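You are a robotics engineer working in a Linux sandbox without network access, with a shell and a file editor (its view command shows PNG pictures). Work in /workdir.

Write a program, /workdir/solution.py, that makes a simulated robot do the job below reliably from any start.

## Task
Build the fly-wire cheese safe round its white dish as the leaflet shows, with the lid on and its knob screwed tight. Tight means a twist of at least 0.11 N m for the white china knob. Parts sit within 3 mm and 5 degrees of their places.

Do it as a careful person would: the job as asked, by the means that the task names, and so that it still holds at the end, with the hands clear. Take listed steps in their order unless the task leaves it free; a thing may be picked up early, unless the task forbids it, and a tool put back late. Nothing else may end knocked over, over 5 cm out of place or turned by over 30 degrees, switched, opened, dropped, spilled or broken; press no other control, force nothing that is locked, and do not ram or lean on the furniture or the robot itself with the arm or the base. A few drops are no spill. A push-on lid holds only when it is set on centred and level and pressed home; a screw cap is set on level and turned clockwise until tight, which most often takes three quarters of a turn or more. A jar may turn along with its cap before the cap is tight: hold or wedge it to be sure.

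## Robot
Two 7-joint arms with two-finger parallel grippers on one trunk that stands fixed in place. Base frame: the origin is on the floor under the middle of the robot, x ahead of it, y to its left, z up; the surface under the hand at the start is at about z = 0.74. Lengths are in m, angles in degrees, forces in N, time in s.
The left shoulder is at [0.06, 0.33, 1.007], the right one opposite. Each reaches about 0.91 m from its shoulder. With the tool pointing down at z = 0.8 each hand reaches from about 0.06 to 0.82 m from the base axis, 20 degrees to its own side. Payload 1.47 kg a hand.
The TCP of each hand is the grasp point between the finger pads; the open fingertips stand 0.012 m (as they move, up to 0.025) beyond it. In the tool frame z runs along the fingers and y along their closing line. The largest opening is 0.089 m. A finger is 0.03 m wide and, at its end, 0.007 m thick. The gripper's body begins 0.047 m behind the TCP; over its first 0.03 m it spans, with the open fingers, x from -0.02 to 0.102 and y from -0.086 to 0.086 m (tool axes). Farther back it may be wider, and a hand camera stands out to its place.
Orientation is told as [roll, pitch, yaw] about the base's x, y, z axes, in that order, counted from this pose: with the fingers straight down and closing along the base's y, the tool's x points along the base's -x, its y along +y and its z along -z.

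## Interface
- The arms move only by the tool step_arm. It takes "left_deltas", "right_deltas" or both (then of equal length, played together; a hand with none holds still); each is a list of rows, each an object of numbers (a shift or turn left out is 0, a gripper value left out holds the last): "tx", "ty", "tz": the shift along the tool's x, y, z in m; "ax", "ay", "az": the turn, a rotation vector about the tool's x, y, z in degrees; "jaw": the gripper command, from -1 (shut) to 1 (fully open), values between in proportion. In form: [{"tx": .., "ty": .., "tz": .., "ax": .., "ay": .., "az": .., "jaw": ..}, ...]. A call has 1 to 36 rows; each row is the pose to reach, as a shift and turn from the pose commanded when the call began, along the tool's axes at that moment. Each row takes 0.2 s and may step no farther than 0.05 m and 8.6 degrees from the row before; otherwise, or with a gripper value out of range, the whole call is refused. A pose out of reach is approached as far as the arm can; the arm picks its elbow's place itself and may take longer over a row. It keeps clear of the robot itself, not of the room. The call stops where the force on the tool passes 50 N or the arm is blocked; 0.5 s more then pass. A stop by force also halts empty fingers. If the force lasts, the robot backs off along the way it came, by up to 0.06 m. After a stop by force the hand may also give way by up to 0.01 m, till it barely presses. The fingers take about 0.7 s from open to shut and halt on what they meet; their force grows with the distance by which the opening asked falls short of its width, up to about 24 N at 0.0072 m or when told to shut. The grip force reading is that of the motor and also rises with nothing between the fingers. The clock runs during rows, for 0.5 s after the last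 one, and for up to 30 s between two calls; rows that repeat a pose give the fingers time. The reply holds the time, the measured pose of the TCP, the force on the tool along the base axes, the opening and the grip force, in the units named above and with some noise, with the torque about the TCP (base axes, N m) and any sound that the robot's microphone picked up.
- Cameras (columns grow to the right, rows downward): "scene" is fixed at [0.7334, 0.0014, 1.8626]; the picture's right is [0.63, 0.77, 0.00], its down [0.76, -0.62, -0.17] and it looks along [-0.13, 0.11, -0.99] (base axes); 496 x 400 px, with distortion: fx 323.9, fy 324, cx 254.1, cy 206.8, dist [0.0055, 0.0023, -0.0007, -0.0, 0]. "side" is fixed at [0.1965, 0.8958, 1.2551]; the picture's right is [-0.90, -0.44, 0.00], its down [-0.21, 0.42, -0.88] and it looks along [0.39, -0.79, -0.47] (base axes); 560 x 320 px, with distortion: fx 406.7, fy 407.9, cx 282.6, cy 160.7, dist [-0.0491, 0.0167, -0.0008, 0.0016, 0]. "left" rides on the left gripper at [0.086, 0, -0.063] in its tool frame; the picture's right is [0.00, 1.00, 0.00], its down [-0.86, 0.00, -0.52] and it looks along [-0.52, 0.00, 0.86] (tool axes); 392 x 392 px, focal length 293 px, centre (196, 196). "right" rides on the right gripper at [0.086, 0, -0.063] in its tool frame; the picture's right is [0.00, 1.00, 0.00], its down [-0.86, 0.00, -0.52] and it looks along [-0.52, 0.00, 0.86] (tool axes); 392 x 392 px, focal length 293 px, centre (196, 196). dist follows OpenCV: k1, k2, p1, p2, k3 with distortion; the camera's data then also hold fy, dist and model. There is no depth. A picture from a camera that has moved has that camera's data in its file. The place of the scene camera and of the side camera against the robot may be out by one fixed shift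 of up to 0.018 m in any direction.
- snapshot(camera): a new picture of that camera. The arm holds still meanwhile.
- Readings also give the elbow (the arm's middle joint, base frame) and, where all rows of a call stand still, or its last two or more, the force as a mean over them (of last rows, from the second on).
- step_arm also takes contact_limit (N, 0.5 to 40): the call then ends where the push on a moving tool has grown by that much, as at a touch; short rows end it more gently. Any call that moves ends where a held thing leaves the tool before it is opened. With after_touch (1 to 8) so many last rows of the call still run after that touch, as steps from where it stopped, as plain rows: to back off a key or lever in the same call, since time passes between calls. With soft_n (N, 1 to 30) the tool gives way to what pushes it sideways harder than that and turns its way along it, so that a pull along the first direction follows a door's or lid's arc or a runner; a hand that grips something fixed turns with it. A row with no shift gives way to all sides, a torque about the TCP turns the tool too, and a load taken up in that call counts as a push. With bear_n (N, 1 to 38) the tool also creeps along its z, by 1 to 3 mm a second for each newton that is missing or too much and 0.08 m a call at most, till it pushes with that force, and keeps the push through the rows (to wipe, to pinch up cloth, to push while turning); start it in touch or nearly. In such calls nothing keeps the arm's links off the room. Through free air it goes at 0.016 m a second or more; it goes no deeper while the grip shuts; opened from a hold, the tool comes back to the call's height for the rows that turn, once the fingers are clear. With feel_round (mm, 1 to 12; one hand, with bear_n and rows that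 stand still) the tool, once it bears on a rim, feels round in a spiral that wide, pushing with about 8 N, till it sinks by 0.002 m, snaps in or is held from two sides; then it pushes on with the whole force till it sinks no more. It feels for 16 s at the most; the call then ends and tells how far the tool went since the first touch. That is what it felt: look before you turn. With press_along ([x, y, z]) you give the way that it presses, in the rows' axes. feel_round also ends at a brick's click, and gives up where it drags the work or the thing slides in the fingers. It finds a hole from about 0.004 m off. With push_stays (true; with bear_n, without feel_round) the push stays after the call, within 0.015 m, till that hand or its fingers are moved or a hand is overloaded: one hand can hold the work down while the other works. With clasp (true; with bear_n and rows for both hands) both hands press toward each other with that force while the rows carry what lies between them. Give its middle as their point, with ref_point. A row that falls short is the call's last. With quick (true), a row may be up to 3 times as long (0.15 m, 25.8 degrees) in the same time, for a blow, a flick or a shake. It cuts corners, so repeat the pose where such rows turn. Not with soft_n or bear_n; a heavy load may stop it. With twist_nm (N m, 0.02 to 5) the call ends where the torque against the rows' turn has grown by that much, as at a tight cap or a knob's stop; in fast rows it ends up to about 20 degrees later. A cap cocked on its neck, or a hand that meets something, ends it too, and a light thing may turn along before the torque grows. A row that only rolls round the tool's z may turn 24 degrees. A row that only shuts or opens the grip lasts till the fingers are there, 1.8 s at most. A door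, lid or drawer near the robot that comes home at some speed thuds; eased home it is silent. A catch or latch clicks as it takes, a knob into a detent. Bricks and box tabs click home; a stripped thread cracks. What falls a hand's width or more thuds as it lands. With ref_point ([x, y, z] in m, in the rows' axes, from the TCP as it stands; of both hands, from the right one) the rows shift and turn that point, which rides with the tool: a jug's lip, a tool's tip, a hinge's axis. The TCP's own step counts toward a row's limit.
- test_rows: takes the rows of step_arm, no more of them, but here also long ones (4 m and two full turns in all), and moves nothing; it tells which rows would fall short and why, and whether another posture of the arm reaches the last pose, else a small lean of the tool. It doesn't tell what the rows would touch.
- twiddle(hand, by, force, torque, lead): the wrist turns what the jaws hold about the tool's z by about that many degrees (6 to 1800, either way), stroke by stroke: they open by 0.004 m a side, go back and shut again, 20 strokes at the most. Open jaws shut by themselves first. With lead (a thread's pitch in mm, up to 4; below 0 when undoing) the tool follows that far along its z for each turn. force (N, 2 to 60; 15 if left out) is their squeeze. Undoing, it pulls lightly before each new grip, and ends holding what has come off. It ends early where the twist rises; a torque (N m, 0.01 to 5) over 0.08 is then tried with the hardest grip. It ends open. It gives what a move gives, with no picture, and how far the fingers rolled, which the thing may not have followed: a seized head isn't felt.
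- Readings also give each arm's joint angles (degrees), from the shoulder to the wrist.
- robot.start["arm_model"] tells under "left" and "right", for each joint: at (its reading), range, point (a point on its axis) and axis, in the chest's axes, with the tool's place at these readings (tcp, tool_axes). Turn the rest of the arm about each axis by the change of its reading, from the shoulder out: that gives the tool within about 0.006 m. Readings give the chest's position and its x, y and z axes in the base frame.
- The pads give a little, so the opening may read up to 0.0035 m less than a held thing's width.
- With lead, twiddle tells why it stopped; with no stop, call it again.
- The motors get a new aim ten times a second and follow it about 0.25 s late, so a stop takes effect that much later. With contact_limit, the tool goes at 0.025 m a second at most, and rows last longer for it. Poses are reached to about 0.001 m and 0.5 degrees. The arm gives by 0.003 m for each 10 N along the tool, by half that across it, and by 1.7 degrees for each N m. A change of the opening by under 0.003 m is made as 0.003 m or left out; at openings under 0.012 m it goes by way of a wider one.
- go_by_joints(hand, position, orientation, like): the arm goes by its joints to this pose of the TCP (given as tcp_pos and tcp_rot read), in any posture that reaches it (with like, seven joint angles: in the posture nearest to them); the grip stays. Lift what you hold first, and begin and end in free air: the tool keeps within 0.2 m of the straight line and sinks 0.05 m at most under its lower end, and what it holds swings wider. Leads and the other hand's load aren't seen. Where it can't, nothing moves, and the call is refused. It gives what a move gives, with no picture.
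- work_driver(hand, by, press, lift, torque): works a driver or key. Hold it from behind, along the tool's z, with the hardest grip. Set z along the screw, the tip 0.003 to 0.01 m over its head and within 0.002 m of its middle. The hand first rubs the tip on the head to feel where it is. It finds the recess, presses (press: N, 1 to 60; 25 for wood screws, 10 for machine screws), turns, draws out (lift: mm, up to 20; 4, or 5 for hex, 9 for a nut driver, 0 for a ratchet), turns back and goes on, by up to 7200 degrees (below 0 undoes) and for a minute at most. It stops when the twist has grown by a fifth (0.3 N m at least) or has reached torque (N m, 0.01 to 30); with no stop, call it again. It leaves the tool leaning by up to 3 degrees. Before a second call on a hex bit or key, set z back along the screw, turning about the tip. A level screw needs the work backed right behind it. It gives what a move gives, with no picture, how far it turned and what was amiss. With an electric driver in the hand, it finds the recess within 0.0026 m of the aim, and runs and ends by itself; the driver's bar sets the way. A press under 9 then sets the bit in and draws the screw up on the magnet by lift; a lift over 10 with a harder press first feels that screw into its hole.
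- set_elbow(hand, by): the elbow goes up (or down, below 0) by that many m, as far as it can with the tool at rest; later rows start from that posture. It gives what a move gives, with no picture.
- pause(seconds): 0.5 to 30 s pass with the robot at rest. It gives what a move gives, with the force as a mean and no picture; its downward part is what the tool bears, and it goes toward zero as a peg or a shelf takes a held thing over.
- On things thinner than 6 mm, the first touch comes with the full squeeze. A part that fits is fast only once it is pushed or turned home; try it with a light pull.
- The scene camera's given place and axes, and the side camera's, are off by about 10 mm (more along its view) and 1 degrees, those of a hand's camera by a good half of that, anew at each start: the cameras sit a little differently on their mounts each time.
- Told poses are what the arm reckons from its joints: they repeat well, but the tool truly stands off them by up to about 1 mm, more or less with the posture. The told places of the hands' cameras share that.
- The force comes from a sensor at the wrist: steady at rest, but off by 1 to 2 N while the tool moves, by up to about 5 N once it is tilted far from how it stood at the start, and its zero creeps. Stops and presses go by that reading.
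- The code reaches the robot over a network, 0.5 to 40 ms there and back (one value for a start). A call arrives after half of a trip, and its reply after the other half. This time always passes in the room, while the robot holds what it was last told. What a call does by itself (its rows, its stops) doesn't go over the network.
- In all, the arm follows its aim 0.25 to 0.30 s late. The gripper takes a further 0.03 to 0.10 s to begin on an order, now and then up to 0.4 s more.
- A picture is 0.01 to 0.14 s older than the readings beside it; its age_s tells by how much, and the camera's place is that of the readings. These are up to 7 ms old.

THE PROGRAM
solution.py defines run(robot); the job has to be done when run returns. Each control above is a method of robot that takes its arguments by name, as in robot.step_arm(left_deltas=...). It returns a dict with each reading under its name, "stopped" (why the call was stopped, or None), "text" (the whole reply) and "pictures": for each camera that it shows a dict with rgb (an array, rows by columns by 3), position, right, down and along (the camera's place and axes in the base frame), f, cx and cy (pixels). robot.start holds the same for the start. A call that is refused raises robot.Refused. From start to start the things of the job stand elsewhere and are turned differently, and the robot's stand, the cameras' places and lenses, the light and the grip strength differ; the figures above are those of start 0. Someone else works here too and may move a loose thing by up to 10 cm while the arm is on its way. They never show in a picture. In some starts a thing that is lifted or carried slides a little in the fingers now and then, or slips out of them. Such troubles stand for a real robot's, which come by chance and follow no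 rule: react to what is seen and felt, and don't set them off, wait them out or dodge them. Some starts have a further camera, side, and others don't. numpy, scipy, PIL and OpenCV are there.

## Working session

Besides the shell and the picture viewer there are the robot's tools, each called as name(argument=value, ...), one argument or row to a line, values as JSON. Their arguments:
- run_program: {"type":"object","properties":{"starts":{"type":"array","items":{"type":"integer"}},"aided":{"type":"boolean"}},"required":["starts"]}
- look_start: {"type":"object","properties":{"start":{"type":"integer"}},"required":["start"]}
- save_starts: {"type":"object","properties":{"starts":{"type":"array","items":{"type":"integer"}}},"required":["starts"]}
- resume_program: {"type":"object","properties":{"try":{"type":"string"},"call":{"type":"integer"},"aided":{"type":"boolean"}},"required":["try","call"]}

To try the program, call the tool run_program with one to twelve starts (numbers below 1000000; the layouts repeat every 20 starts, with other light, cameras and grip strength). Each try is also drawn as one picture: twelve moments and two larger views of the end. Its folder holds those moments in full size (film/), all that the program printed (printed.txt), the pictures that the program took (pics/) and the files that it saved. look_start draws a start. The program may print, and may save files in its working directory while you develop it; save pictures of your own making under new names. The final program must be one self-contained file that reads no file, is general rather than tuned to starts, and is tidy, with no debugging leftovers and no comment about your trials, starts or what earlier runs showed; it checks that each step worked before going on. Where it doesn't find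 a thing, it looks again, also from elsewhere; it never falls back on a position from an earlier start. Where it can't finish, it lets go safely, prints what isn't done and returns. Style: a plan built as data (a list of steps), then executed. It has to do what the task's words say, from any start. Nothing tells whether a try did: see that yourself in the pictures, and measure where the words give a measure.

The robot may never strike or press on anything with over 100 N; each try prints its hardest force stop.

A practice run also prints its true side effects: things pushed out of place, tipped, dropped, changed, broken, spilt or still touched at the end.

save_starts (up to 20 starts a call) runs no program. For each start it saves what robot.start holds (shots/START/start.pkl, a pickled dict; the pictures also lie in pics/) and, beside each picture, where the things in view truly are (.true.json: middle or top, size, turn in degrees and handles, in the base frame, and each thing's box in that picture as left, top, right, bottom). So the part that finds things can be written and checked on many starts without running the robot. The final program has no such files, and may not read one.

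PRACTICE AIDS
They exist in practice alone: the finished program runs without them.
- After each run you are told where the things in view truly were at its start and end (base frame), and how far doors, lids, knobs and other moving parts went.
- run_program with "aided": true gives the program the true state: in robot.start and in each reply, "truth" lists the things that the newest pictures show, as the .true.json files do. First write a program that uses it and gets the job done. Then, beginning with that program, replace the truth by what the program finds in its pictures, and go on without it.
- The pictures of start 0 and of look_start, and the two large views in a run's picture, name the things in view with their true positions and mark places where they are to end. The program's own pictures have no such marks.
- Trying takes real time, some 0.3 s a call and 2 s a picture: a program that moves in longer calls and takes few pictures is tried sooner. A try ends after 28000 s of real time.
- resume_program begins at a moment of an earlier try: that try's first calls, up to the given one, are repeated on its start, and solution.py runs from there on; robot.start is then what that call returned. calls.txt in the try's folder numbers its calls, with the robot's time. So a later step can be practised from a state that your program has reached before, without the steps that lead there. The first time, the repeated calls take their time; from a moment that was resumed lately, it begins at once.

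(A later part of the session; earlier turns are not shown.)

```bash
cd /workdir; cat src/00_head.py src/10_shapes.py src/55_parts.py
```

```text
"""Builds the fly-wire cheese safe: dish, four posts, four panels, top frame, lid and knob.

Things are found by their colours and then measured by fitting their edges to the pictures of the
hand cameras. Grips and ways are chosen for reach and clearance. Lengths are in m, angles in degrees.
"""
from functools import cache
from itertools import product

import cv2
import numpy as np
from scipy.spatial.transform import Rotation

TABLE = 0.74
UP = np.array([0.0, 0.0, 1.0])


class Trouble(Exception):
    """A step has not worked."""


# ---------------------------------------------------------------------------------------- poses

def pose(x=0.0, y=0.0, z=0.0, yaw=0.0, pitch=0.0, roll=0.0):
    """The 4 x 4 matrix of a shift and of turns about x, y and z."""
    (cy, cp, cr), (sy, sp, sr) = (f(np.radians([yaw, pitch, roll])) for f in (np.cos, np.sin))
    return np.array([[cy * cp, cy * sp * sr - sy * cr, cy * sp * cr + sy * sr, x],
                     [sy * cp, sy * sp * sr + cy * cr, sy * sp * cr - cy * sr, y],
                     [-sp, cp * sr, cp * cr, z],
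                     [0.0, 0.0, 0.0, 1.0]])


def inverse(m):
    out = np.eye(4)
    out[:3, :3] = m[:3, :3].T
    out[:3, 3] = -m[:3, :3].T @ m[:3, 3]
    return out


def carry(m, points):
    return np.asarray(points) @ m[:3, :3].T + m[:3, 3]


def shifted(m, by):
    out = m.copy()
    out[:3, 3] += by
    return out


def unit(v):
    return v / np.maximum(np.linalg.norm(v, axis=-1, keepdims=True), 1e-12)


def yaw_of(m):
    return np.degrees(np.arctan2(m[1, 0], m[0, 0]))


def pitch_of(m):
    return np.degrees(np.arctan2(m[0, 2], m[2, 2]))


def apart(a, b):
    """The distance and the angle between two poses."""
    cosine = (np.trace(a[:3, :3].T @ b[:3, :3]) - 1) / 2
    return np.linalg.norm(a[:3, 3] - b[:3, 3]), np.degrees(np.arccos(np.clip(cosine, -1, 1)))


def spread(low, high, step):
    return np.linspace(low, high, max(2, int(np.ceil(abs(high - low) / step)) + 1))


# --------------------------------------------------------------------------------------- shapes

def rectangle(hx, hy, x=0.0, y=0.0):
    return [(x + hx, y + hy), (x - hx, y + hy), (x - hx, y - hy), (x + hx, y - hy)]


def circle(radius, sides, x=0.0, y=0.0):
    radius /= np.cos(np.pi / sides)
    return [(x + radius * np.cos(a), y + radius * np.sin(a)) for a in np.arange(sides) * 2 * np.pi / sides]


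class Shape:
    """What a camera sees of a thing (edges and round flanks) and the blocks that it fills."""

    def __init__(self, colour, spacing=0.004, rounding=0.0004, hollow=False, smooth=False):
        self.colour, self.spacing, self.rounding, self.hollow, self.smooth = colour, spacing, rounding, hollow, smooth
        self.edges = np.zeros((0, 4, 3))
        self.flanks = np.zeros((0, 4))
        self.blocks = np.zeros((0, 2, 3))

    def edge(self, a, b, face, other):
        """An edge between two faces, each given as its normal times its width."""
        a, b = np.array(a, float), np.array(b, float)
        length = np.linalg.norm(b - a)
        count = max(1, int(round((length - 0.002) / self.spacing)))
        rows = [[a + (b - a) * (0.5 + ((i + 0.5) / count - 0.5) * (1 - 0.002 / length)), unit(b - a), face, other]
                for i in range(count)]
        self.edges = np.concatenate([self.edges, rows])
        return self

    def mark(self, a, b, face):
        """A line that shows wherever one face does."""
        return self.edge(a, b, face, face)

    def prism(self, outline, low, high, parts="top", brim=0.02):
        """Edges of an upright prism; a clockwise outline makes a hole."""
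        corners = np.c_[outline, np.zeros(len(outline))]
        sides = np.roll(corners, -1, 0) - corners
        normals = unit(np.cross(sides, UP))
        for i, (corner, side, normal) in enumerate(zip(corners, sides, normals)):
            if "top" in parts:
                self.edge(corner + high * UP, corner + side + high * UP, brim * UP, normal * (high - low))
            if "foot" in parts:
                self.edge(corner + low * UP, corner + side + low * UP, -brim * UP, normal * (high - low))
            if "sides" in parts and np.cross(sides[i - 1], side)[2] > 0:
                self.edge(corner + low * UP, corner + high * UP, normal * np.linalg.norm(side),
                          normals[i - 1] * np.linalg.norm(sides[i - 1]))
        return self

    def flank(self, profile):
        """A surface of revolution from (radius, height) points, foot first."""
        rows = []
        for (r0, z0), (r1, z1) in zip(profile, profile[1:]):
            count = max(1, int(np.hypot(r1 - r0, z1 - z0) / 0.0015))
            rows += [[r0 + (r1 - r0) * t, z0 + (z1 - z0) * t, *unit(np.array([z1 - z0, r0 - r1]))]
                     for t in (np.arange(count) + 0.5) / count]
        self.flanks = np.concatenate([self.flanks, rows])
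        return self

    def block(self, hx, hy, low, high, x=0.0, y=0.0):
        self.blocks = np.concatenate([self.blocks, [[[x, y, (low + high) / 2], [hx, hy, (high - low) / 2]]]])
        return self

    def disc(self, radius, low, high):
        for angle in np.radians([20, 45, 70]):
            self.block(radius * np.cos(angle), radius * np.sin(angle), low, high)
        return self

    def corners(self, place):
        """The corners of each block."""
        return carry(place, self.blocks[:, :1] + self.blocks[:, 1:] * np.array(list(product((-1, 1), repeat=3))))

    def skeleton(self):
        """Points along the edges of the blocks."""
        grids = [np.array(list(product(*[spread(-h, h, 0.012) for h in half]))) for _, half in self.blocks]
        return np.concatenate([middle + grid[np.isclose(np.abs(grid), half).sum(1) >= 2]
                               for (middle, half), grid in zip(self.blocks, grids)])

    def outline(self, eye, focal):
        """Points and directions of the lines that show to an eye given in the shape's frame."""
        point, along, face, other = self.edges.transpose(1, 0, 2)
        view = unit(eye - point)
        slant = np.linalg.norm(np.cross(along, view), axis=1)
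        scale = focal / np.linalg.norm(eye - point, axis=1) / np.maximum(slant, 0.05)
        widths = np.array([(face * view).sum(1), (other * view).sum(1)]) * scale
        shown = (widths > 2.5).any(0) & ~((widths > 0.5) & (widths < 2.5)).any(0) & (slant > 0.15)
        if self.smooth:
            shown = (widths.prod(0) < 0) & (slant > 0.15)
        corner = (unit(face) + unit(other)) / (1 + (unit(face) * unit(other)).sum(1, keepdims=True))
        across = unit(np.cross(along, view))
        across *= np.sign((across * corner).sum(1, keepdims=True))
        bulge = np.where((widths > 0).all(0)[:, None], unit(corner), across)
        points, ways = [(point + self.rounding * (bulge - corner))[shown]], [along[shown]]
        radius, height, out, up = self.flanks.T
        cosine = (radius - up * (eye[2] - height) / np.maximum(out, 1e-6)) / max(np.hypot(*eye[:2]), 1e-6)
        for sign in (-1, 1):
            angle = np.arctan2(eye[1], eye[0]) + sign * np.arccos(np.clip(cosine, -1, 1))
            point = np.c_[radius * np.cos(angle), radius * np.sin(angle), height]
            normal = np.c_[out * np.cos(angle), out * np.sin(angle), up]
            points.append(point[np.abs(cosine) < 1])
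            ways.append(unit(np.cross(normal, eye - point))[np.abs(cosine) < 1])
        return np.concatenate(points), np.concatenate(ways)


BASE_TOP, RECESS_DEPTH, RECESS_RADIUS, PITCH = 0.022, 0.006, 0.0305, 0.072
POST_LENGTH, TENON, PEG = 0.105, 0.016, 0.01
PANEL_HALF, PANEL_HEIGHT, BEVEL = 0.0665, 0.1045, 0.00135
FRAME_TOP, PLUG, PLATE_TOP, BOSS_TOP, STUD_TOP = 0.014, 0.007, 0.015, 0.027, 0.039
DISH_RADIUS, DISH_TOP = 0.0472, 0.0282
CORNERS = [(-PITCH, -PITCH), (PITCH, -PITCH), (PITCH, PITCH), (-PITCH, PITCH)]
RACK_ENTRY = 0.016
SLOTS = {"post": [pose(x, 0, 0.022) for x in (-0.081, -0.027, 0.027, 0.081)],
         "panel": [pose(0, y, 0.006) for y in (-0.069, -0.023, 0.023, 0.069)]}


def make_shapes():
    base = Shape("oak").prism(rectangle(0.09, 0.09), 0, BASE_TOP).block(0.09, 0.09, 0, BASE_TOP)
    base.prism(circle(RECESS_RADIUS, 32)[::-1], BASE_TOP - RECESS_DEPTH, BASE_TOP)
    frame = Shape("oak").prism(rectangle(0.085, 0.085), 0, FRAME_TOP).prism(rectangle(0.06, 0.06)[::-1], 0, FRAME_TOP)
    for x, y in CORNERS:
        base.spacing = 0.002
        base.prism(rectangle(0.0062, 0.0062, x, y)[::-1], 0, BASE_TOP)
        frame.prism(circle(0.0038, 8, x, y)[::-1], 0, FRAME_TOP)
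    for side in (-0.0725, 0.0725):
        frame.block(0.085, 0.0125, 0, FRAME_TOP, y=side).block(0.0125, 0.085, 0, FRAME_TOP, x=side)

    half, groove, floor = 0.01, 0.0036, 0.005
    section = [(-half, -half), (half, -half), (half, -groove), (floor, -groove), (floor, groove), (half, groove),
               (half, half), (groove, half), (groove, floor), (-groove, floor), (-groove, half), (-half, half)]
    post = Shape("oak", 0.0015, 0.0002).prism(section, 0, POST_LENGTH, "top foot")
    post.prism(rectangle(0.0058, 0.0058), -TENON, 0, "foot")
    post.spacing = 0.006
    post.prism(section, 0, POST_LENGTH, "sides").block(half, half, 0, POST_LENGTH)
    post.flank([(0.0035, POST_LENGTH + 0.001), (0.0035, POST_LENGTH + 0.007), (0.002, POST_LENGTH + PEG)])
    post.block(0.003, 0.003, POST_LENGTH, POST_LENGTH + PEG).block(0.0058, 0.0058, -TENON, 0)

    thick = 0.003
    panel = Shape("green", 0.004, 0.0008).block(PANEL_HALF, thick, 0, PANEL_HEIGHT)
    for y in (-thick, thick):
        for z, up in ((0, -1), (PANEL_HEIGHT, 1)):
            panel.edge((-PANEL_HALF, y, z), (PANEL_HALF, y, z), 2 * thick * up * UP, (0, 30 * y, 0))
    panel.prism(rectangle(PANEL_HALF, thick), 0, PANEL_HEIGHT, "sides")
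    for sign in (-1, 1):
        panel.spacing = 0.0005
        for x in (PANEL_HALF - BEVEL, 0.05475, 0.0534):
            panel.mark((sign * x, -thick, PANEL_HEIGHT), (sign * x, thick, PANEL_HEIGHT), (-sign * 0.025, 0, 0.1))
        x, z = sign * PANEL_HALF, PANEL_HEIGHT - BEVEL
        panel.spacing = 0.00015
        panel.mark((x, -thick, z), (x, thick, z), (sign * 0.1, 0, -0.25))
        panel.mark((x, -thick, BEVEL), (x, thick, BEVEL), (sign * 0.1, 0, 0))

    lid = Shape("green", 0.004, 0.0015, smooth=True).prism(rectangle(0.075, 0.075), PLUG, PLATE_TOP, "top foot")
    lid.flank([(0.012, PLATE_TOP + 0.001), (0.012, BOSS_TOP - 0.001)])
    lid.flank([(0.003, BOSS_TOP + 0.001), (0.003, STUD_TOP - 0.002)])
    lid.block(0.075, 0.075, PLUG, PLATE_TOP).block(0.059, 0.059, 0, PLUG)
    lid.block(0.009, 0.009, PLATE_TOP, BOSS_TOP).block(0.002, 0.002, BOSS_TOP, STUD_TOP)

    dish = Shape("white", rounding=0, hollow=True).prism(circle(DISH_RADIUS, 48), 0.008, DISH_TOP)
    dish.prism(circle(0.0253, 24), -0.02, 0.0064)
    dish.block(0.021, 0.021, 0, 0.008).disc(DISH_RADIUS - 0.001, 0.008, DISH_TOP)

    knob = Shape("white", 0.002, 0.0005).prism(circle(0.0109, 32), 0, 0.0145, "foot")
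    knob.prism(circle(0.016, 40), 0.0157, 0.0214, "foot").flank([(0.0109, 0.001), (0.0109, 0.012)])
    dome = [(0.0163 * np.cos(a) ** 0.68, 0.0214 + 0.008 * np.sin(a) ** 0.92) for a in np.linspace(0, 1.5, 40)]
    knob.flank([(0.016, 0.0167)] + dome).block(0.008, 0.008, 0, 0.0145).disc(0.0155, 0.0145, 0.025)

    post_rack = Shape("brown", 0.005).prism(rectangle(0.1, 0.03), 0, 0.022).block(0.1, 0.03, 0, 0.022)
    panel_rack = Shape("brown", 0.005).prism(rectangle(0.08, 0.085), 0, 0.02).block(0.08, 0.085, 0, 0.02)
    leaflet = Shape("paper")
    for height in np.arange(0.01, 0.27, 0.02):
        leaflet.block(0.0075, 0.21, height - 0.01, height + 0.01, x=0.7 * height)
    safe = Shape("green").block(0.082, 0.082, 0, BASE_TOP + POST_LENGTH + FRAME_TOP)
    return dict(base=base, frame=frame, post=post, panel=panel, lid=lid, dish=dish, knob=knob, safe=safe,
                post_rack=post_rack, panel_rack=panel_rack, leaflet=leaflet)


SHAPES = make_shapes()
WIDEST = 0.0887


def fingertip(opening):
    """How far the fingertips stand beyond the TCP."""
    return np.interp(opening, [0, 0.012, 0.025, 0.04, 0.06, 0.075, WIDEST],
                     [0.0245, 0.0253, 0.0253, 0.0242, 0.0213, 0.0174, 0.0123])


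def finger_shape(opening):
    """The two fingers, in the tool's frame."""
    shape, tip, half = Shape("black", 0.0015, 0), fingertip(opening), opening / 2
    for sign in (-1, 1):
        inner, outer, inward = sign * half, sign * (half + 0.0069), (0, -sign * 0.03, 0)
        shape.edge((-0.014, inner, tip - 0.036), (-0.014, inner, tip - 0.005), inward, (-0.03, 0, 0))
        shape.edge((-0.01, inner, tip - 0.002), (0.01, inner, tip - 0.002), inward, 0.03 * UP)
        shape.edge((0.0165, outer, tip - 0.016), (0.0165, outer, tip - 0.004), (0.03, 0, 0), (0, sign * 0.03, 0))
        shape.block(0.0168, 0.0042, tip - 0.046, tip + 0.002, y=sign * (half + 0.0034))
        shape.block(0.012, 0.004, tip - 0.05, tip - 0.004, y=sign * (half + 0.01))
        shape.block(0.02, 0.014, tip - 0.065, tip - 0.042, y=sign * (half + 0.016))
    return shape
# ----------------------------------------------------------------------------- how parts are held

class Handling:
    """How a kind of part is gripped and where it belongs.

    `pinches` are the tool's poses, in the part's frame, at the point that the pads close on; the TCP is
    `depth` behind it. The tool may take `tilts` about its closing line, each with a shift of that point.
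    The jaws come `opening` wide and read `width` on the part, which may then sit off by `slack`.
    Its `seats` are poses on the part of kind `holder`, at any of its `turns`; it meets them `entry` above.
    """

    def __init__(self, pinches, depth, tilts, opening, width, slack, holder=None, seats=(), entry=0.0, turns=(0,)):
        self.depth, self.opening, self.width, self.slack = depth, opening, width, np.array(slack)
        self.holder, self.seats, self.entry = holder, list(seats), entry
        self.turns = np.array([pose(yaw=yaw) for yaw in turns])
        options = list(product(pinches, (0, 180), tilts))
        self.grips = np.array([pinch @ pose(yaw=flip) @ pose(*tilts[tilt], pitch=tilt) @ pose(z=-depth)
                               for pinch, flip, tilt in options])
        tilts = np.array([tilt for _, _, tilt in options])
        self.upright = tilts == 0
        # A tilt that brings the camera over the part shows less of it.
        self.costs = (tilts / 25) ** 2 + np.maximum(tilts, 0) / 12


def about(pinch, step, end=360):
    """A pinch turned about the part's upright axis."""
    return [pose(yaw=yaw) @ pinch @ DOWN for yaw in range(0, end, step)]


def both_ways(rises):
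    """Tilts to either side, each with the rise that keeps the finger's corner clear."""
    return {sign * tilt: (0, 0, -rise) for tilt, rise in rises.items() for sign in (1, -1)}


QUARTERS, ANY_WAY, STRAIGHT = range(0, 360, 90), range(0, 360, 30), {0: (0, 0, 0)}
HANDLING = {
    "base": Handling(about(pose(0, -0.0583, 0.0167), 90), 0.0213, STRAIGHT, 0.075, 0.0597, [0] * 6),
    "dish": Handling(about(pose(0, -0.0415, 0.017, roll=20), 20), 0.0253, STRAIGHT, 0.022, 0.0072,
                     [0.002, 0.001, 0.003, 2, 2, 3], "base", [pose(z=BASE_TOP - RECESS_DEPTH)], RECESS_DEPTH, ANY_WAY),
    "post": Handling(about(pose(z=0.094), 90, 180), 0.006, both_ways({0: 0, 20: 0, 35: 0}), 0.035, 0.02,
                     [0.0005, 0.0002, 0.003, 0.3, 2, 0.3],
                     "base", [pose(yaw=yaw) @ pose(-PITCH, -PITCH, BASE_TOP) for yaw in QUARTERS], TENON),
    "panel": Handling(about(pose(z=0.096), 360), 0.006, {-t: (0.008 + 0.0008 * t, 0, 0) for t in (0, 8, 15, 22, 30)},
                      0.025, 0.006, [0, 0.0002, 0.003, 0.2, 2, 0.2],
                      "base", [pose(yaw=yaw) @ pose(0, -PITCH, BASE_TOP) for yaw in QUARTERS], POST_LENGTH, (0, 180)),
    "frame": Handling(about(pose(0, -0.0725, 0.0075), 90), 0.02, both_ways({0: 0, 20: 0.003}), 0.04, 0.025,
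                      [0.001, 0.0003, 0.003, 0.4, 2, 1], "base", [pose(z=BASE_TOP + POST_LENGTH)], PEG, QUARTERS),
    "lid": Handling(about(pose(z=0.0215), 30, 180), 0.02, both_ways({0: 0, 20: 0.004, 30: 0.005}), 0.04, 0.024,
                    [0.0015, 0.0002, 0.003, 2, 2, 0.5], "frame", [pose(z=FRAME_TOP - PLUG)], PLUG, QUARTERS),
    "knob": Handling(about(pose(z=0.019), 30, 180), 0.01, both_ways({0: 0, 20: 0.004, 35: 0.005, 50: 0.006}),
                     0.05, 0.0316, [0.001, 0.0002, 0.003, 0, 2, 1.5],
                     "lid", [pose(z=BOSS_TOP + 0.0063)], 0.005, ANY_WAY),
}
```

```bash
cd /workdir; cat src/20_vision.py src/30_search.py
```

```text
# ------------------------------------------------------------------------------------- pictures

class Picture:
    """A picture from the camera of an arm, with the things that the arm carried in it."""

    def __init__(self, data, arm, load=()):
        self.rgb, self.arm, self.tool = np.asarray(data["rgb"]), arm, arm.place
        self.focal, self.centre = data["f"], np.array([data["cx"], data["cy"]]) - 0.5
        self.fingers, self.load = finger_shape(arm.opening), {thing: thing.place for thing in load}
        colours = cv2.cvtColor(self.rgb.astype(np.float32), cv2.COLOR_RGB2YCrCb) * np.float32([1, 2, 2])
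        self.colours = cv2.GaussianBlur(colours, (0, 0), 0.7)
        steps = np.linalg.norm(self.colours[1:] - self.colours[:-1], axis=2)
        self.grain = max(1.0, float(np.median(steps)))

    @property
    def camera(self):
        return self.tool @ self.arm.mount

    def hand(self, without=()):
        """The fingers and their load, as (shape, pose) pairs."""
        return [(self.fingers, self.tool)] + [(t.shape, place) for t, place in self.load.items() if t not in without]

    def pixels(self, seen):
        """Where points given in the camera's frame show."""
        return seen[..., :2] / np.maximum(seen[..., 2:], 1e-3) * self.focal + self.centre

    def project(self, points):
        return self.pixels(carry(inverse(self.camera), points))

    def inside(self, pixels, border=2):
        return ((pixels > border) & (pixels < np.array(self.rgb.shape[1::-1]) - 1 - border)).all(-1)

    def edges(self, pixels, normals, reach):
        """Across lines, at half pixels out to `reach`: where the colour's steps lie, and how steep they are."""
        offsets = np.arange(-reach - 1, reach + 1.25, 0.5)
        line = pixels[:, None] + normals[:, None] * offsets[:, None]
        along = (normals[:, ::-1] * (-1, 1))[:, None]
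        runs = sum(sample(self.colours, line + k * along, cv2.INTER_CUBIC) for k in (-1.2, 0, 1.2)) / 3
        steep = np.linalg.norm(runs[:, 2:] - runs[:, :-2], axis=2) / self.grain
        left, middle, right = steep[:, :-2], steep[:, 1:-1], steep[:, 2:]
        exact = np.clip(0.25 * (left - right) / np.minimum(left - 2 * middle + right, -1e-6), -0.5, 0.5)
        return offsets[2:-2] + exact, middle * (middle >= right) * (middle > left)


def clearness(steep):
    return np.clip((steep - 1.3) / 2, 0, 1)


def sample(image, pixels, way=cv2.INTER_LINEAR):
    pixels = np.clip(pixels, -1e4, 1e4).astype(np.float32)
    return cv2.remap(image, pixels[..., 0], pixels[..., 1], way, borderMode=cv2.BORDER_REPLICATE)


def hidden(points, eye, things):
    """Which points lie behind the blocks of (shape, pose) pairs."""
    covered = np.zeros(len(points), bool)
    for shape, place in things:
        back = inverse(place)
        start = carry(back, points)
        way = carry(back, eye) - start
        way = np.where(np.abs(way) < 1e-9, 1e-9, way)[:, None]
        middle, half = shape.blocks[:, 0] - start[:, None], shape.blocks[:, 1] - 0.0006
        a, b = (middle - half) / way, (middle + half) / way
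        enter, leave = np.minimum(a, b).max(2), np.maximum(a, b).min(2)
        covered |= ((leave > np.maximum(enter, 0)) & (enter < 1)).any(1)
    return covered


class Fit:
    """Fits shapes to the edges in pictures.

    `layout(x)` gives a (picture, camera, shape, pose) row for each sight, and `doubt` tells how far
    each entry of x may be from zero. `cover` tells, for each picture, what else may hide something.
    """

    def __init__(self, layout, doubt, cover, search=True):
        self.layout, self.doubt, self.cover = layout, np.array(doubt, float), cover
        self.x = np.zeros(len(self.doubt))
        self.support, self.count = 0.0, 0
        for width in (1.0, 0.35) if search else ():
            self.scan(width)
        for reach in (3.0, 2.0, 1.5, 1.5):
            self.refine(reach)

    @property
    def merit(self):
        """By how many points the lines on edges outweigh those that are not."""
        return (self.support - 0.6) * self.count

    @property
    def nearness(self):
        """The share of the lines that have an edge within about a millimetre."""
        near = []
        for (picture, pixels, normals, _), (_, camera, _, place) in zip(self.lines(), self.layout(self.x)):
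            if len(pixels):
                offsets, steep = picture.edges(pixels, normals, 4)
                leeway = 0.8 + 0.001 * picture.focal / apart(camera, place)[0]
                near.extend((clearness(steep) * (np.abs(offsets) < leeway)).max(1))
        return np.mean(near)

    def lines(self):
        """The lines in view: picture, pixels, normals and how far each entry of x moves them."""
        rows = self.layout(self.x)
        steps = [self.layout(self.x + step) for step in np.diag(self.doubt * 1e-3)]
        for i, (picture, camera, shape, place) in enumerate(rows):
            points, ways = shape.outline(carry(inverse(place), camera[:3, 3]), picture.focal)
            things = [(s, p) for other, _, s, p in rows if other is picture] + self.cover[picture]
            if shape is not picture.fingers:
                things = [(s, p) for s, p in things if not (shape.hollow and s is shape)]
                shown = ~hidden(carry(place, points), camera[:3, 3], things)
                points, ways = points[shown], ways[shown]
            seen = inverse(camera) @ place
            shown = picture.inside(picture.pixels(carry(seen, points)), 3)
            points, ways = points[shown], ways[shown]
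            pixels = picture.pixels(carry(seen, points))
            normals = unit(picture.pixels(carry(seen, points + 1e-4 * ways)) - pixels)[:, ::-1] * (-1, 1)
            moved = [picture.pixels(carry(inverse(step[i][1]) @ step[i][3], points)) for step in steps]
            yield picture, pixels, normals, np.array([((m - pixels) * normals).sum(1) for m in moved]).T * 1e3

    def scan(self, width):
        """Tries many values of x at once and keeps the one that lays most lines on edges."""
        lines = [line for line in self.lines() if len(line[1])]
        if not lines:
            return
        slopes = np.concatenate([line[3] for line in lines]).astype(np.float32)
        reach = int(np.clip(2.5 * width * np.percentile(np.linalg.norm(slopes, axis=1), 90), 3, 60))
        steep = np.concatenate([picture.edges(pixels, normals, reach)[1] for picture, pixels, normals, _ in lines])
        pick = np.arange(0, len(steep), 1 + len(steep) // 400)
        marks = np.pad(clearness(steep[pick]) * (0.7 + 0.3 * steep[pick] / (steep[pick] + 6)), ((0, 0), (8, 8)))
        index = np.arange(marks.shape[1])
        random, now = np.random.default_rng(0), self.x / self.doubt
        best = np.zeros((1, len(now)))
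        for size, blur in ((1.0, 0.06), (0.4, 0.035), (0.15, 0.02), (0.05, 0.01), (0.02, 0.005)):
            tries = random.normal(size=(4000, len(now))) * size * width + best[random.integers(len(best), size=4000)]
            tries = np.concatenate([best, tries]).astype(np.float32)
            bell = np.exp(-0.5 * ((index - index[:, None]) / max(1.2, 2 * blur * reach)) ** 2)
            near = np.minimum(marks @ bell, 1).astype(np.float32)
            at = np.clip(np.rint(2 * (tries @ slopes[pick].T + reach) + 8), 0, len(index) - 1).astype(int)
            score = near[np.arange(len(pick)), at].mean(1) - 0.003 * ((tries + now) ** 2).sum(1)
            best = tries[np.argsort(-score)[:40]]
        self.x = self.x + best[0] * self.doubt

    def refine(self, reach):
        """Moves the lines onto the nearest edges, by robust least squares."""
        slopes, misses, found = [], [], []
        for picture, pixels, normals, slope in self.lines():
            if len(pixels):
                offsets, steep = picture.edges(pixels, normals, reach)
                at = np.arange(len(pixels)), (np.sqrt(steep) * np.exp(-(offsets / (reach + 0.5)) ** 2)).argmax(1)
                misses.append(offsets[at])
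                found.append(clearness(steep[at]))
                slopes.append(slope)
        if not slopes:
            return
        slopes, misses, found = map(np.concatenate, (slopes, misses, found))
        now, step = self.x / self.doubt, np.zeros(len(self.x))
        for _ in range(6):
            weights = 2 * found / (1 + ((misses - slopes @ step) / (0.25 * reach)) ** 2)
            normal = slopes.T @ (weights[:, None] * slopes) + np.eye(len(step))
            step = np.linalg.solve(normal, slopes.T @ (weights * misses) - now)
        self.x = self.x + step * self.doubt
        good = found * (np.abs(misses - slopes @ step) < 0.8)
        self.support, self.count = good.mean(), len(good)
# ---------------------------------------------------------------------------- finding by colour

CELL = 0.004
GRID = np.array([[(x, y, TABLE) for y in np.arange(-0.76, 0.76, CELL)] for x in np.arange(0.15, 1.15, CELL)])
# Warmth, greenness and brightness against the table's, and how much each of them varies.
COLOURS = {"oak": ((0.42, 0.04, 0.0), (0.12, 0.06, 0.35)), "green": ((-0.06, 0.16, -0.1), (0.12, 0.06, 0.4)),
           "brown": ((0.23, 0.0, -0.4), (0.11, 0.05, 0.18)), "white": ((0.05, 0.0, 0.25), (0.06, 0.04, 0.12)),
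           "paper": ((0.09, 0.0, 0.25), (0.05, 0.03, 0.15)), "table": ((0.0, 0.0, 0.0), (0.05, 0.03, 0.3))}


def tints(picture):
    """The warmth, greenness and brightness of each pixel against those of the table round it."""
    red, green, blue = np.moveaxis(np.log(cv2.GaussianBlur(picture.rgb.astype(np.float32), (0, 0), 0.8) + 6), -1, 0)
    tint = np.stack([red - blue, green - (red + blue) / 2, (red + green + blue) / 3], -1)
    plain = tint[tint[..., 2] > np.percentile(tint[..., 2], 90) - 0.6]
    plain = plain[plain[:, 1] < np.percentile(plain[:, 1], 75)]
    tint -= np.median(plain[plain[:, 0] < np.percentile(plain[:, 0], 40)], axis=0)
    bare = (np.abs(tint) < (0.03, 0.03, 0.5)).all(-1).astype(np.float32)
    tint[..., 2] -= cv2.GaussianBlur(bare * tint[..., 2], (0, 0), 25) / (cv2.GaussianBlur(bare, (0, 0), 25) + 0.02)
    return tint


def uncovered(picture, things):
    """Which pixels show none of the (shape, pose) pairs."""
    mask = np.ones(picture.rgb.shape[:2], np.float32)
    for shape, place in list(things) + picture.hand():
        for corners in picture.project(shape.corners(place)):
            cv2.fillConvexPoly(mask, cv2.convexHull(np.clip(corners, -2000, 2000).astype(np.int32)), 0)
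    return cv2.erode(mask, np.ones((5, 5)))


class Overview:
    """Maps of the table's colours from pictures taken high above it, without the things that are known."""

    def __init__(self, pictures, known=()):
        self.views = [(picture, tints(picture), uncovered(picture, known)) for picture in pictures]
        self.table = np.ones(GRID.shape[:2], bool)
        bare = self.likeness("table") - 0.25
        for axis in (0, 1, 0):
            sums = np.r_[0, np.cumsum((bare * self.table.any(1 - axis, keepdims=True)).sum(axis))]
            end = np.argmax(sums - np.minimum.accumulate(sums))
            run = (np.arange(len(sums) - 1) >= sums[:end + 1].argmin()) & (np.arange(len(sums) - 1) < end)
            self.table = self.table.any(1 - axis, keepdims=True) & np.expand_dims(run, axis)

    def leave_out(self, things):
        self.views = [(picture, tint, mask * uncovered(picture, things)) for picture, tint, mask in self.views]

    def likeness(self, colour, height=0.0):
        """How well each cell, taken at a height over the table, matches a colour; 0 where it was not seen."""
        middle, width = map(np.float32, COLOURS[colour])
        total, weight = 0.0, 0.05
        for picture, tint, mask in self.views:
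            pixels = picture.project(GRID + height * UP)
            seen = sample(mask, pixels) * picture.inside(pixels)
            total = total + seen * sample(np.exp(-0.5 * (((tint - middle) / width) ** 2).sum(-1)), pixels)
            weight = weight + seen
        return (total / weight).astype(np.float32)

    def candidates(self, things, yaws, count=3):
        """The best (score, pose) pairs for a group of (shape, pose) pairs that stands on the table."""
        maps, best, best_yaw = {}, np.full(GRID.shape[:2], -1.0), np.zeros(GRID.shape[:2])
        for yaw in yaws:
            score = 0
            for layer, kernel in stencils([(shape, pose(yaw=yaw) @ place) for shape, place in things]).items():
                if layer not in maps:
                    maps[layer] = self.likeness(*layer)
                score = score + cv2.filter2D(maps[layer], -1, kernel, borderType=cv2.BORDER_CONSTANT)
            best_yaw[score > best] = yaw
            best = np.maximum(best, score)
        found, best = [], np.where(self.table, best, -1)
        for _ in range(count):
            at = np.unravel_index(best.argmax(), best.shape)
            found.append((best[at], pose(*GRID[at], best_yaw[at])))
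            best[np.linalg.norm(GRID - GRID[at], axis=2) < 0.03] = -1
        return found


def stencils(things):
    """For each colour and height in a group's top view, a filter that weighs its patch against the brim round it."""
    tops = sorted(((corners[:, 2].max(), shape.colour, corners[:, :2]) for shape, place in things
                   for corners in shape.corners(place)), key=lambda top: top[0])
    half = int(max(np.abs(outline).max() for _, _, outline in tops) / CELL) + 5
    layers, labels = [], np.full((2 * half + 1, 2 * half + 1), -1, np.int32)
    for height, colour, outline in tops:
        layer = colour, round(height / 0.015) * 0.015
        layers += [layer] * (layer not in layers)
        hull = cv2.convexHull(np.rint((outline[:, ::-1] / CELL + half) * 16).astype(np.int32))
        cv2.fillConvexPoly(labels, hull, layers.index(layer), shift=4)
    filters, total = {}, 0.0
    for i, layer in enumerate(layers):
        patch = labels == i
        alike = np.isin(labels, [j for j, other in enumerate(layers) if other[0] == layer[0]])
        brim = cv2.dilate(patch.astype(np.uint8), np.ones((9, 9))) * ~alike
        if brim.any() and layer[1] < 0.2:
            weight = min(patch.sum(), brim.sum())
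            filters[layer], total = (patch / patch.sum() - brim / brim.sum()) * weight, total + weight
    return {layer: np.float32(kernel / total) for layer, kernel in filters.items()}
```

```bash
cd /workdir; cat src/40_geometry.py src/50_arm.py src/60_scene.py
```

```text
# --------------------------------------------------------------------------- reach and clearance

SHOULDERS = {"left": np.array([0.06, 0.33, 1.007]), "right": np.array([0.06, -0.33, 1.007])}
SENSES = {"left": np.array([-1, 1, -1, 1, -1, 1, -1]), "right": np.ones(7)}
LINKS = [(0, 0, 0), (0, 0, 0.293), (0.0525, 0, 0), (-0.0775, 0, 0.3425), (0, 0, 0), (-0.076, 0, 0.097), (0, 0, 0.15)]
LINK_RADII = (0.085, 0.085, 0.12, 0.11, 0.085, 0.085, 0.05)
DOWN = np.diag([-1.0, 1.0, -1.0, 1.0])
MOUNT, FOCAL = pose(0.086, 0, -0.063, 90, 0, -31.15), 293
PARKING = (0, -42, 0, 125, 0, 60, 0)


def turns(axis, angles):
    """The 4 x 4 matrices of turns about one axis."""
    cos, sin = np.cos(np.radians(angles)), np.sin(np.radians(angles))
    i, j = (axis + 1) % 3, (axis + 2) % 3
    out = np.tile(np.eye(4), (len(cos), 1, 1))
    out[:, i, i] = out[:, j, j] = cos
    out[:, j, i], out[:, i, j] = sin, -sin
    return out


def link_frames(side, joints):
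    """The frame at the end of each link for rows of joint angles; the last one is the tool's."""
    frames = [pose(*SHOULDERS[side])]
    for i, angles in enumerate((np.atleast_2d(joints) * SENSES[side]).T):
        frames.append(frames[-1] @ turns(2 - i % 2, angles) @ pose(*LINKS[i]))
    return frames[1:-1] + [frames[-1] @ pose(yaw=180)]


def solve(side, tools):
    """Elbow-up joint angles for poses of the tool, and the reach to spare (below 0: out of reach)."""
    tools = np.reshape(tools, (-1, 4, 4))
    along = tools[:, :3, 2]
    flange = tools[:, :3, 3] - (LINKS[5][2] + LINKS[6][2]) * along - SHOULDERS[side]
    upper, fore = np.hypot(LINKS[2][0], LINKS[1][2]), np.hypot(LINKS[3][0], LINKS[3][2])
    forearm = unit(flange * (1, 1, 0))
    for _ in range(14):
        wrist = flange + LINKS[5][0] * unit(forearm - (forearm * along).sum(1, keepdims=True) * along)
        span = np.linalg.norm(wrist, axis=1)
        heading, slope = np.arctan2(wrist[:, 1], wrist[:, 0]), np.arccos(wrist[:, 2] / span)
        bends = [np.arccos(np.clip((a * a + span * span - b * b) / (2 * a * span), -1, 1))
                 for a, b in ((upper, fore), (fore, upper))]
        lift = slope - bends[0] - np.arctan2(LINKS[2][0], LINKS[1][2])
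        dip = slope + bends[1] - np.arctan2(LINKS[3][0], LINKS[3][2])
        before, forearm = forearm, np.c_[np.sin(dip) * np.cos(heading), np.sin(dip) * np.sin(heading), np.cos(dip)]
    joints = np.degrees(np.c_[heading, lift, 0 * lift, dip - lift, np.zeros((len(tools), 3))])
    rest = (turns(2, joints[:, 0]) @ turns(1, np.degrees(dip))).transpose(0, 2, 1) @ tools
    joints[:, 4:] = np.degrees(np.c_[np.arctan2(rest[:, 1, 2], rest[:, 0, 2]), np.arccos(np.clip(rest[:, 2, 2], -1, 1)),
                                     np.arctan2(-rest[:, 2, 1], rest[:, 2, 0])])
    within = ((np.abs(joints) < (100, 100, 1, 165, 100, 150, 160)).all(1) & (joints[:, 5] > 20)
              & (np.linalg.norm(forearm - before, axis=1) < 0.01))
    return joints * SENSES[side], np.where(within, upper + fore - span, -1.0)


def strain(joints, spare):
    """A cost for postures near the arm's limits."""
    limits = np.maximum(np.abs(joints) - (70, 70, 0, 140, 30, 120, 130), 0).sum(1) + np.maximum(40 - joints[:, 5], 0)
    return limits / 40 + np.maximum(0.03 - spare, 0) / 0.02


def hand_balls(opening):
    """Balls (x, y, z, radius) that fill the hand and its camera, in the tool's frame."""
    tip, half = fingertip(opening), opening / 2
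    balls = [(0, 0, -0.09, 0.04), (0, 0, -0.13, 0.045), (0, 0, -0.18, 0.05), (0, 0, -0.235, 0.055),
             (0.088, 0, -0.08, 0.028), (0.085, 0, -0.12, 0.018), (0.06, 0, -0.145, 0.02)]
    for sign in (-1, 1):
        balls += [(x, sign * (half + 0.0035), tip - z, 0.0035)
                  for x in (-0.0125, 0, 0.0125) for z in (0.0035, 0.013, 0.026)]
        balls += [(x, sign * (half + 0.008), tip - z, 0.008) for x in (-0.008, 0.008) for z in (0.026, 0.04)]
        balls += [(0, sign * (half + 0.018), tip - 0.058, 0.018), (0, sign * (half / 2 + 0.035), -0.068, 0.025)]
    return np.array(balls)


def arm_balls(side, joints, riders):
    """The middles and radii of balls that fill the arm, and of `riders` on its tool, for rows of joint angles."""
    frames = link_frames(side, joints)
    shoulder, elbow, wrist, flange = (frames[i][:, :3, 3] for i in (0, 2, 3, 5))
    links = [a + (b - a) * t for a, b in ((shoulder, elbow), (elbow, wrist)) for t in (0.35, 0.7, 1.0)] + [flange]
    riding = riders[:, :3] @ frames[6][:, :3, :3].transpose(0, 2, 1) + frames[6][:, None, :3, 3]
    return np.concatenate([np.stack(links, 1), riding], 1), np.r_[LINK_RADII, riders[:, 3]]


class Obstacles:
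    """The blocks of (shape, pose) pairs."""

    def __init__(self, things):
        blocks = [(inverse(place @ pose(*middle)), half) for shape, place in things for middle, half in shape.blocks]
        self.backs = np.array([back[:3] for back, _ in blocks], np.float32).reshape(-1, 3, 4)
        self.halves = np.array([half for _, half in blocks], np.float32).reshape(-1, 3)

    def gaps(self, middles, radii):
        """The least gap to any block for each row of balls."""
        points = middles.astype(np.float32)
        least = np.full(points.shape[:2], 1.0, np.float32)
        for back, half in zip(self.backs, self.halves):
            over = np.abs(points @ back[:, :3].T + back[:, 3]) - half
            outside = np.maximum(over, 0)
            least = np.minimum(least, np.sqrt(np.einsum("ijk,ijk->ij", outside, outside)) + np.minimum(over.max(2), 0))
        return (least - radii).min(1)


def between(a, b, shares):
    """Poses on the straight way from a to b."""
    turn = Rotation.from_matrix(a[:3, :3].T @ b[:3, :3]).as_rotvec()
    out = np.tile(np.eye(4), (len(shares), 1, 1))
    out[:, :3, :3] = a[:3, :3] @ Rotation.from_rotvec(np.outer(shares, turn)).as_matrix()
    out[:, :3, 3] = a[:3, 3] + np.outer(shares, b[:3, 3] - a[:3, 3])
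    return out


def raised(side, tool, by):
    """The tool's pose lifted, and drawn toward the shoulder as far as its reach asks."""
    inward = unit((SHOULDERS[side] - tool[:3, 3]) * (1, 1, 0))
    tries = np.array([shifted(tool, by * UP + step * inward) for step in np.arange(0, 0.2, 0.005)])
    return tries[np.argmax(solve(side, tries)[1] > 0.008)]


def view_pose(mount, target, distance, heading, slant):
    """The tool's pose for a look at a point, from the side of `heading`, `slant` off the vertical."""
    return pose(*target, heading, slant) @ pose(0, 0, distance, -90, 0, 180) @ inverse(mount)


# ------------------------------------------------------------------------------------------ arms

class Arm:
    """One arm: its readings, the pose that it was last told to take and its camera's place on the tool."""

    def __init__(self, robot, side):
        self.robot, self.side, self.mount = robot, side, MOUNT
        self.parking = np.array(PARKING, float)
        self.read(robot.start)
        self.aim = self.place

    def read(self, reply):
        roll, pitch, yaw = reply[self.side + "_tcp_rot"]
        self.place = pose(*reply[self.side + "_tcp_pos"], yaw, pitch, roll) @ DOWN
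        self.joints, self.force, self.torque = (np.array(reply[f"{self.side}_{name}"], float)
                                                for name in ("joint angles", "contact_force", "wrist_torque"))
        self.opening, self.stopped = reply[self.side + "_opening"], reply.get("stopped")

    @property
    def wrist(self):
        """The last joint's angle, counted about the tool's z."""
        return SENSES[self.side][6] * self.joints[6]

    def play(self, rows, goal, **options):
        """Plays rows that lead to `goal`; tells whether they ran to their end."""
        self.read(self.robot.step_arm(**{self.side + "_deltas": rows}, **options))
        arrived = not self.stopped and "bear_n" not in options and apart(self.place, goal)[0] < 0.005
        self.aim = goal if arrived else self.place
        return arrived

    def slide(self, goal, step=0.02, turn=6.0, **options):
        """Moves straight to a pose; tells whether it got there."""
        way = inverse(self.aim) @ goal
        twist = Rotation.from_matrix(way[:3, :3]).as_rotvec(degrees=True)
        count = int(np.clip(np.ceil(max(np.linalg.norm(way[:3, 3]) / step, np.linalg.norm(twist) / turn)), 1, 36))
        rows = [dict(zip(("tx", "ty", "tz", "ax", "ay", "az"), map(float, np.r_[way[:3, 3], twist] * (i + 1) / count)))
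                for i in range(count)]
        return self.play(rows, goal, **options)

    def roll(self, angle, step, sink=0.0, **options):
        """Turns about the tool's z while it advances along it."""
        count = max(1, int(np.ceil(abs(angle) / step)))
        rows = [{"az": float(angle * (i + 1) / count), "tz": float(sink * (i + 1) / count)} for i in range(count)]
        return self.play(rows, self.aim @ pose(z=sink, yaw=angle), **options)

    def bear(self, force, **options):
        """Presses straight down."""
        self.play([{}] * 8, self.aim, bear_n=force, press_along=(-self.aim[2, :3]).tolist(), **options)

    def swing(self, joints):
        """Goes to a posture by the joints or, where that is refused, along the same way in rows."""
        goal = link_frames(self.side, joints)[-1][0]
        angles = Rotation.from_matrix((goal @ DOWN)[:3, :3]).as_euler("xyz", degrees=True)
        for _ in range(3):
            try:
                self.read(self.robot.go_by_joints(hand=self.side, position=goal[:3, 3].tolist(),
                                                  orientation=angles.tolist(), like=list(map(float, joints))))
            except self.robot.Refused:
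                for tool in link_frames(self.side, np.linspace(self.joints, joints, 8))[-1][1:]:
                    self.slide(tool)
                    if self.stopped:
                        break
            self.aim = self.place if self.stopped else goal
            if self.stopped or np.abs(self.joints - joints).max() < 15:
                break

    def jaws(self, opening):
        self.play([{"jaw": float(np.clip(2 * opening / WIDEST - 1, -1, 1))}] * 2, self.aim)

    def rest(self, seconds=0.5):
        self.read(self.robot.pause(seconds=seconds))

    def snapshot(self):
        self.rest()
        return self.robot.snapshot(camera=self.side)["pictures"][self.side]
# --------------------------------------------------------------------------------- what is known

class Thing:
    """A thing and its pose on what holds it: another thing, an arm or, with None, the table."""

    def __init__(self, kind, holder=None, local=None):
        self.kind, self.shape, self.holder, self.local = kind, SHAPES[kind], holder, local
        self.rack, self.seat, self.fallen = holder, None, False

    @property
    def place(self):
        return self.local if self.holder is None else self.holder.place @ self.local

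    def put(self, holder, place):
        self.holder, self.local = holder, place if holder is None else inverse(holder.place) @ place
        self.fallen = False

    def chain(self):
        """This thing and what bears it, down to an arm or None."""
        return [self] + (self.holder.chain() if isinstance(self.holder, Thing) else [self.holder])

    @property
    def root(self):
        return self.chain()[-2]


def pairs(things, origin=np.eye(4)):
    return [(thing.shape, inverse(origin) @ thing.place) for thing in things]


# What stands on the table, in the order of the search, and the turn after which it looks the same.
KIT = {"base": 90, "frame": 90, "lid": 90, "panel_rack": 180, "post_rack": 180, "leaflet": 36, "dish": 0, "knob": 0}
ON_TABLE = np.array([0.003, 0.003, 0, 1.5, 0, 0])
IN_SEAT = np.array([0.001, 0.001, 0.0015, 1, 1, 1])
IN_RACK = np.array([0.001, 0.0005, 0, 0.5, 1, 3])
ASKEW = np.array([0.0025, 0.0025, 0.003, 2, 2.5, 2.5])


class Scene:
    """The arms, the things and the wall, as far as they are known."""

    def __init__(self, robot):
        self.arms = [Arm(robot, side) for side in ("left", "right")]
        self.things = [Thing(kind) for kind in KIT]
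        for kind, slots in SLOTS.items():
            self.things += [Thing(kind, self.one(kind + "_rack"), slot) for slot in slots]
        self.table, self.wall, self.homes, self.calibrated = None, -1.0, {}, False

    def all(self, kind):
        return [thing for thing in self.things if thing.kind == kind]

    def one(self, kind):
        return self.all(kind)[0]

    def group(self, holder):
        """A thing with all that it bears, or all that an arm holds."""
        return [thing for thing in self.things if holder in thing.chain()]

    def standing(self, without=()):
        return [thing for thing in self.group(None) if thing.root.local is not None and thing not in without]

    def other(self, arm):
        return self.arms[1 - self.arms.index(arm)]

    def room(self):
        """The table and the wall beside it, with the switch on the wall."""
        room = Shape("table").block(0.5, 1.0, TABLE - 0.5, TABLE - 0.003, x=0.7)
        room.block(1.5, 0.2, 0, 2, y=self.wall - 0.2).block(1.5, 0.2, 1.08, 1.22, y=self.wall - 0.185)
        return [(room, np.eye(4))]

    def obstacles(self, arm, without=(), more=()):
        other, body = self.other(arm), Shape("white")
        middles, radii = arm_balls(other.side, other.parking, hand_balls(WIDEST))
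        for (x, y, z), radius in zip(middles[0][radii > 0.02], radii[radii > 0.02]):
            body.block(radius, radius, z - radius, z + radius, x, y)
        return Obstacles(pairs(self.standing(without)) + self.room() + [(body, np.eye(4)), *more])

    def riders(self, arm):
        """Balls that fill the hand and what it holds, even if that slides down a little, in the tool's frame."""
        balls = [hand_balls(arm.opening)]
        for (shape, place), sag in product(pairs(self.group(arm), arm.place), (0, 0.01)):
            points = carry(place @ pose(z=-sag), shape.skeleton())
            balls.append(np.c_[points, np.zeros(len(points))])
        return np.concatenate(balls)

    def gaps(self, arm, postures):
        """The least gap between an arm with its load and all else, for rows of joint angles."""
        return self.obstacles(arm).gaps(*arm_balls(arm.side, postures, self.riders(arm)))

    def look(self, arm):
        return Picture(arm.snapshot(), arm, self.group(arm))

    def cover(self, pictures, without):
        return {picture: pairs(self.standing(without)) + picture.hand(without) for picture in pictures}

    def measure(self, pictures, thing, doubt, pivot=None, search=True, by=None):
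        """Fits a thing by moving it about `pivot` (in its holder's frame); it is judged `by` all that it bears."""
        judged, doubt = by or self.group(thing), np.asarray(doubt, float)
        pivot, rest = (thing.local, np.eye(4)) if pivot is None else (pivot, inverse(pivot) @ thing.local)

        def layout(x):
            move = np.zeros(6)
            move[doubt > 0] = x
            thing.local = pivot @ pose(*move) @ rest
            return [(picture, picture.camera, *pair) for pair in pairs(judged) for picture in pictures]

        fit = Fit(layout, doubt[doubt > 0], self.cover(pictures, judged), search)
        layout(fit.x)
        return fit

    def confirm(self, pictures, thing, doubt, pivot=None, by=None, widths=(0, 1, 3), drops=(), sure=0.55):
        """Measures a thing, near its pose, more widely and lower by `drops`; if it is not there, it keeps its pose."""
        start, best, found = thing.local, 0.0, None
        for width, drop in [(width, 0.0) for width in widths] + [(1, drop) for drop in drops]:
            if best < 0.95:
                thing.local = start @ pose(z=-drop)
                fit = self.measure(pictures, thing, max(width, 1) * np.asarray(doubt), pivot, width > 0, by)
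                better = fit.count > 12 and fit.support > best + 0.015 * width + 2 * drop
                if better and (fit.support > sure + 0.015 * width or (width < 2 and fit.nearness > 0.65)):
                    best, found = fit.support, thing.local
        thing.local = start if found is None else found
        return found is not None

    def by_arm(self, pictures, thing):
        """The pictures of the arm that is nearer to a thing, and those of the other."""
        arms = sorted(self.arms, key=lambda arm: np.linalg.norm(SHOULDERS[arm.side] - thing.place[:3, 3]))
        return [[picture for picture in pictures if picture.arm is arm] for arm in arms]

    def confirm_piecemeal(self, pictures, rack):
        """Measures a rack and then each of its parts by itself, as these may lean in their slots."""
        racked = [part for part in self.group(rack) if part.rack is rack]
        if not (racked and self.confirm(pictures, rack, ON_TABLE, by=[rack], widths=(1,), sure=0.7)):
            return False
        for part in racked:
            self.confirm(pictures, part, IN_RACK)
        return self.confirm(pictures, rack, ON_TABLE)

    def stands(self, pictures, thing):
        """Measures a thing on the table in the pictures of the nearer arm, or else in those of the other."""
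        views = self.by_arm(pictures, thing)
        return any(self.confirm(some, thing, ON_TABLE) for some in views) or self.confirm_piecemeal(views[0], thing)

    def search(self, pictures, roughly=False):
        """Measures all that stands on the table, and finds what is not where it was; tells what is missing."""
        roots = [thing for thing in self.things if thing.holder is None and not thing.fallen]
        lost = [root for root in roots if root.local is None or not self.stands(pictures, root)]
        overview = Overview(pictures, pairs(thing for thing in self.standing() if thing.root not in lost))
        if self.table is None:
            self.table = GRID[overview.table].min(0)[:2], GRID[overview.table].max(0)[:2]
            self.wall = self.table[0][1] - 0.012
        missing = []
        for root in lost:
            before, half = root.local, KIT.get(root.kind, 360) / 2
            root.local = np.eye(4)
            yaws = np.arange(-half, half + 1, 3 if root.kind == "leaflet" else 6)
            yaws += 0 if before is None else yaw_of(before)
            for _, root.local in overview.candidates(pairs(self.group(root)), yaws):
                if roughly or root.kind == "leaflet" or self.stands(pictures, root):
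                    overview.leave_out(pairs(self.group(root)))
                    if before is not None and apart(before, root.local)[0] > 0.02:
                        self.homes[root] = root.local
                    break
            else:
                root.local = before
                if any(thing.kind in HANDLING for thing in self.group(root)):
                    missing.append(root.kind)
        return missing + [thing.kind for thing in self.things if thing.fallen and not self.find_fallen(pictures, thing)]

    def sightings(self, pictures, thing):
        """Level poses at which a part's colour and outline show, with and without the things of that colour."""
        half = KIT.get(thing.kind, 360) / 2
        for colours in (("paper", thing.shape.colour), ("paper",)):
            overview = Overview(pictures, pairs(t for t in self.standing([thing]) if t.shape.colour in colours))
            found = [(score, spot @ pose(z=level)) for level in np.arange(0, 0.16, 0.025) for score, spot in
                     overview.candidates([(thing.shape, pose(z=level))], np.arange(-half, half + 1, 6))]
            yield from [spot for _, spot in sorted(found, key=lambda candidate: -candidate[0])[:3]]

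    def find_fallen(self, pictures, thing):
        """Looks for a fallen part, which may also lie on other things or lean on them; tells if it is found."""
        others, points, spots = self.standing([thing]), thing.shape.skeleton(), list(self.sightings(pictures, thing))
        around = Obstacles(pairs(other for other in others if other is not thing.rack) + self.room())
        best, found = 0.0, thing.local
        for leans, lowest in (([(0, 0)], 0.0), (product((20, 40), range(0, 360, 45)), -0.15)):
            rises = np.arange(lowest, 0.2, 0.004)[:, None] * UP
            for (lean, heading), spot in product(leans, spots if best < 0.8 else []):
                start = spot @ pose(yaw=heading, pitch=lean) @ pose(yaw=-heading) @ pose(*-points.mean(0))
                clear = around.gaps(carry(start, points) + rises[:, None], 0) > 0
                thing.local = shifted(start, rises[clear.argmax()])
                for doubt in (2 * ASKEW, ASKEW):
                    fit = self.measure(self.by_arm(pictures, thing)[0], thing, doubt)
                possible = around.gaps(carry(thing.local, points)[None], 0)[0] > -0.008
                if possible and fit.count > 30 and fit.support > max(best, 0.65):
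                    best, found = fit.support, thing.local
        thing.local = found
        alone = Obstacles(pairs(others)).gaps(carry(found, points)[None], 0)[0] > 0.005
        if best and alone and found[2, 3] < TABLE + 0.008:
            thing.put(None, pose(*found[:2, 3], TABLE, yaw_of(found)))
            return self.stands(pictures, thing)
        return best > 0

    def calibrate(self, pictures, things=()):
        """Finds a camera's place on its tool from its pictures of the fingers and of flat things on the table."""
        arm, best = pictures[0].arm, None
        starts = [MOUNT @ pose(*shift) for shift in product((0, -0.006, 0.006), (0, -0.006, 0.006), (0, -0.008, 0.008))]
        doubt = [0.001, 0.001, 0.001] if things else [0.003, 0.003, 0.005]
        for start in [arm.mount] * 3 if things else starts:
            def layout(x):
                moved = [(thing.shape, thing.place @ pose(dx, dy, 0, yaw))
                         for thing, (dx, dy, yaw) in zip(things, x[6:].reshape(-1, 3))]
                return [(picture, picture.tool @ start @ pose(*x[:6]), *pair)
                        for picture in pictures for pair in moved + [(picture.fingers, picture.tool)]]

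            fit = Fit(layout, doubt + [0.4] * 3 + [0.003, 0.003, 2] * len(things), self.cover(pictures, things))
            if best is None or fit.merit > best.merit:
                best, arm.mount = fit, start @ pose(*fit.x[:6])
            if best.support > 0.85:
                return
            doubt = [2 * entry for entry in doubt] if things else doubt
        if best.support < 0.7:
            raise Trouble(f"the {arm.side} camera's pictures do not fit")
```

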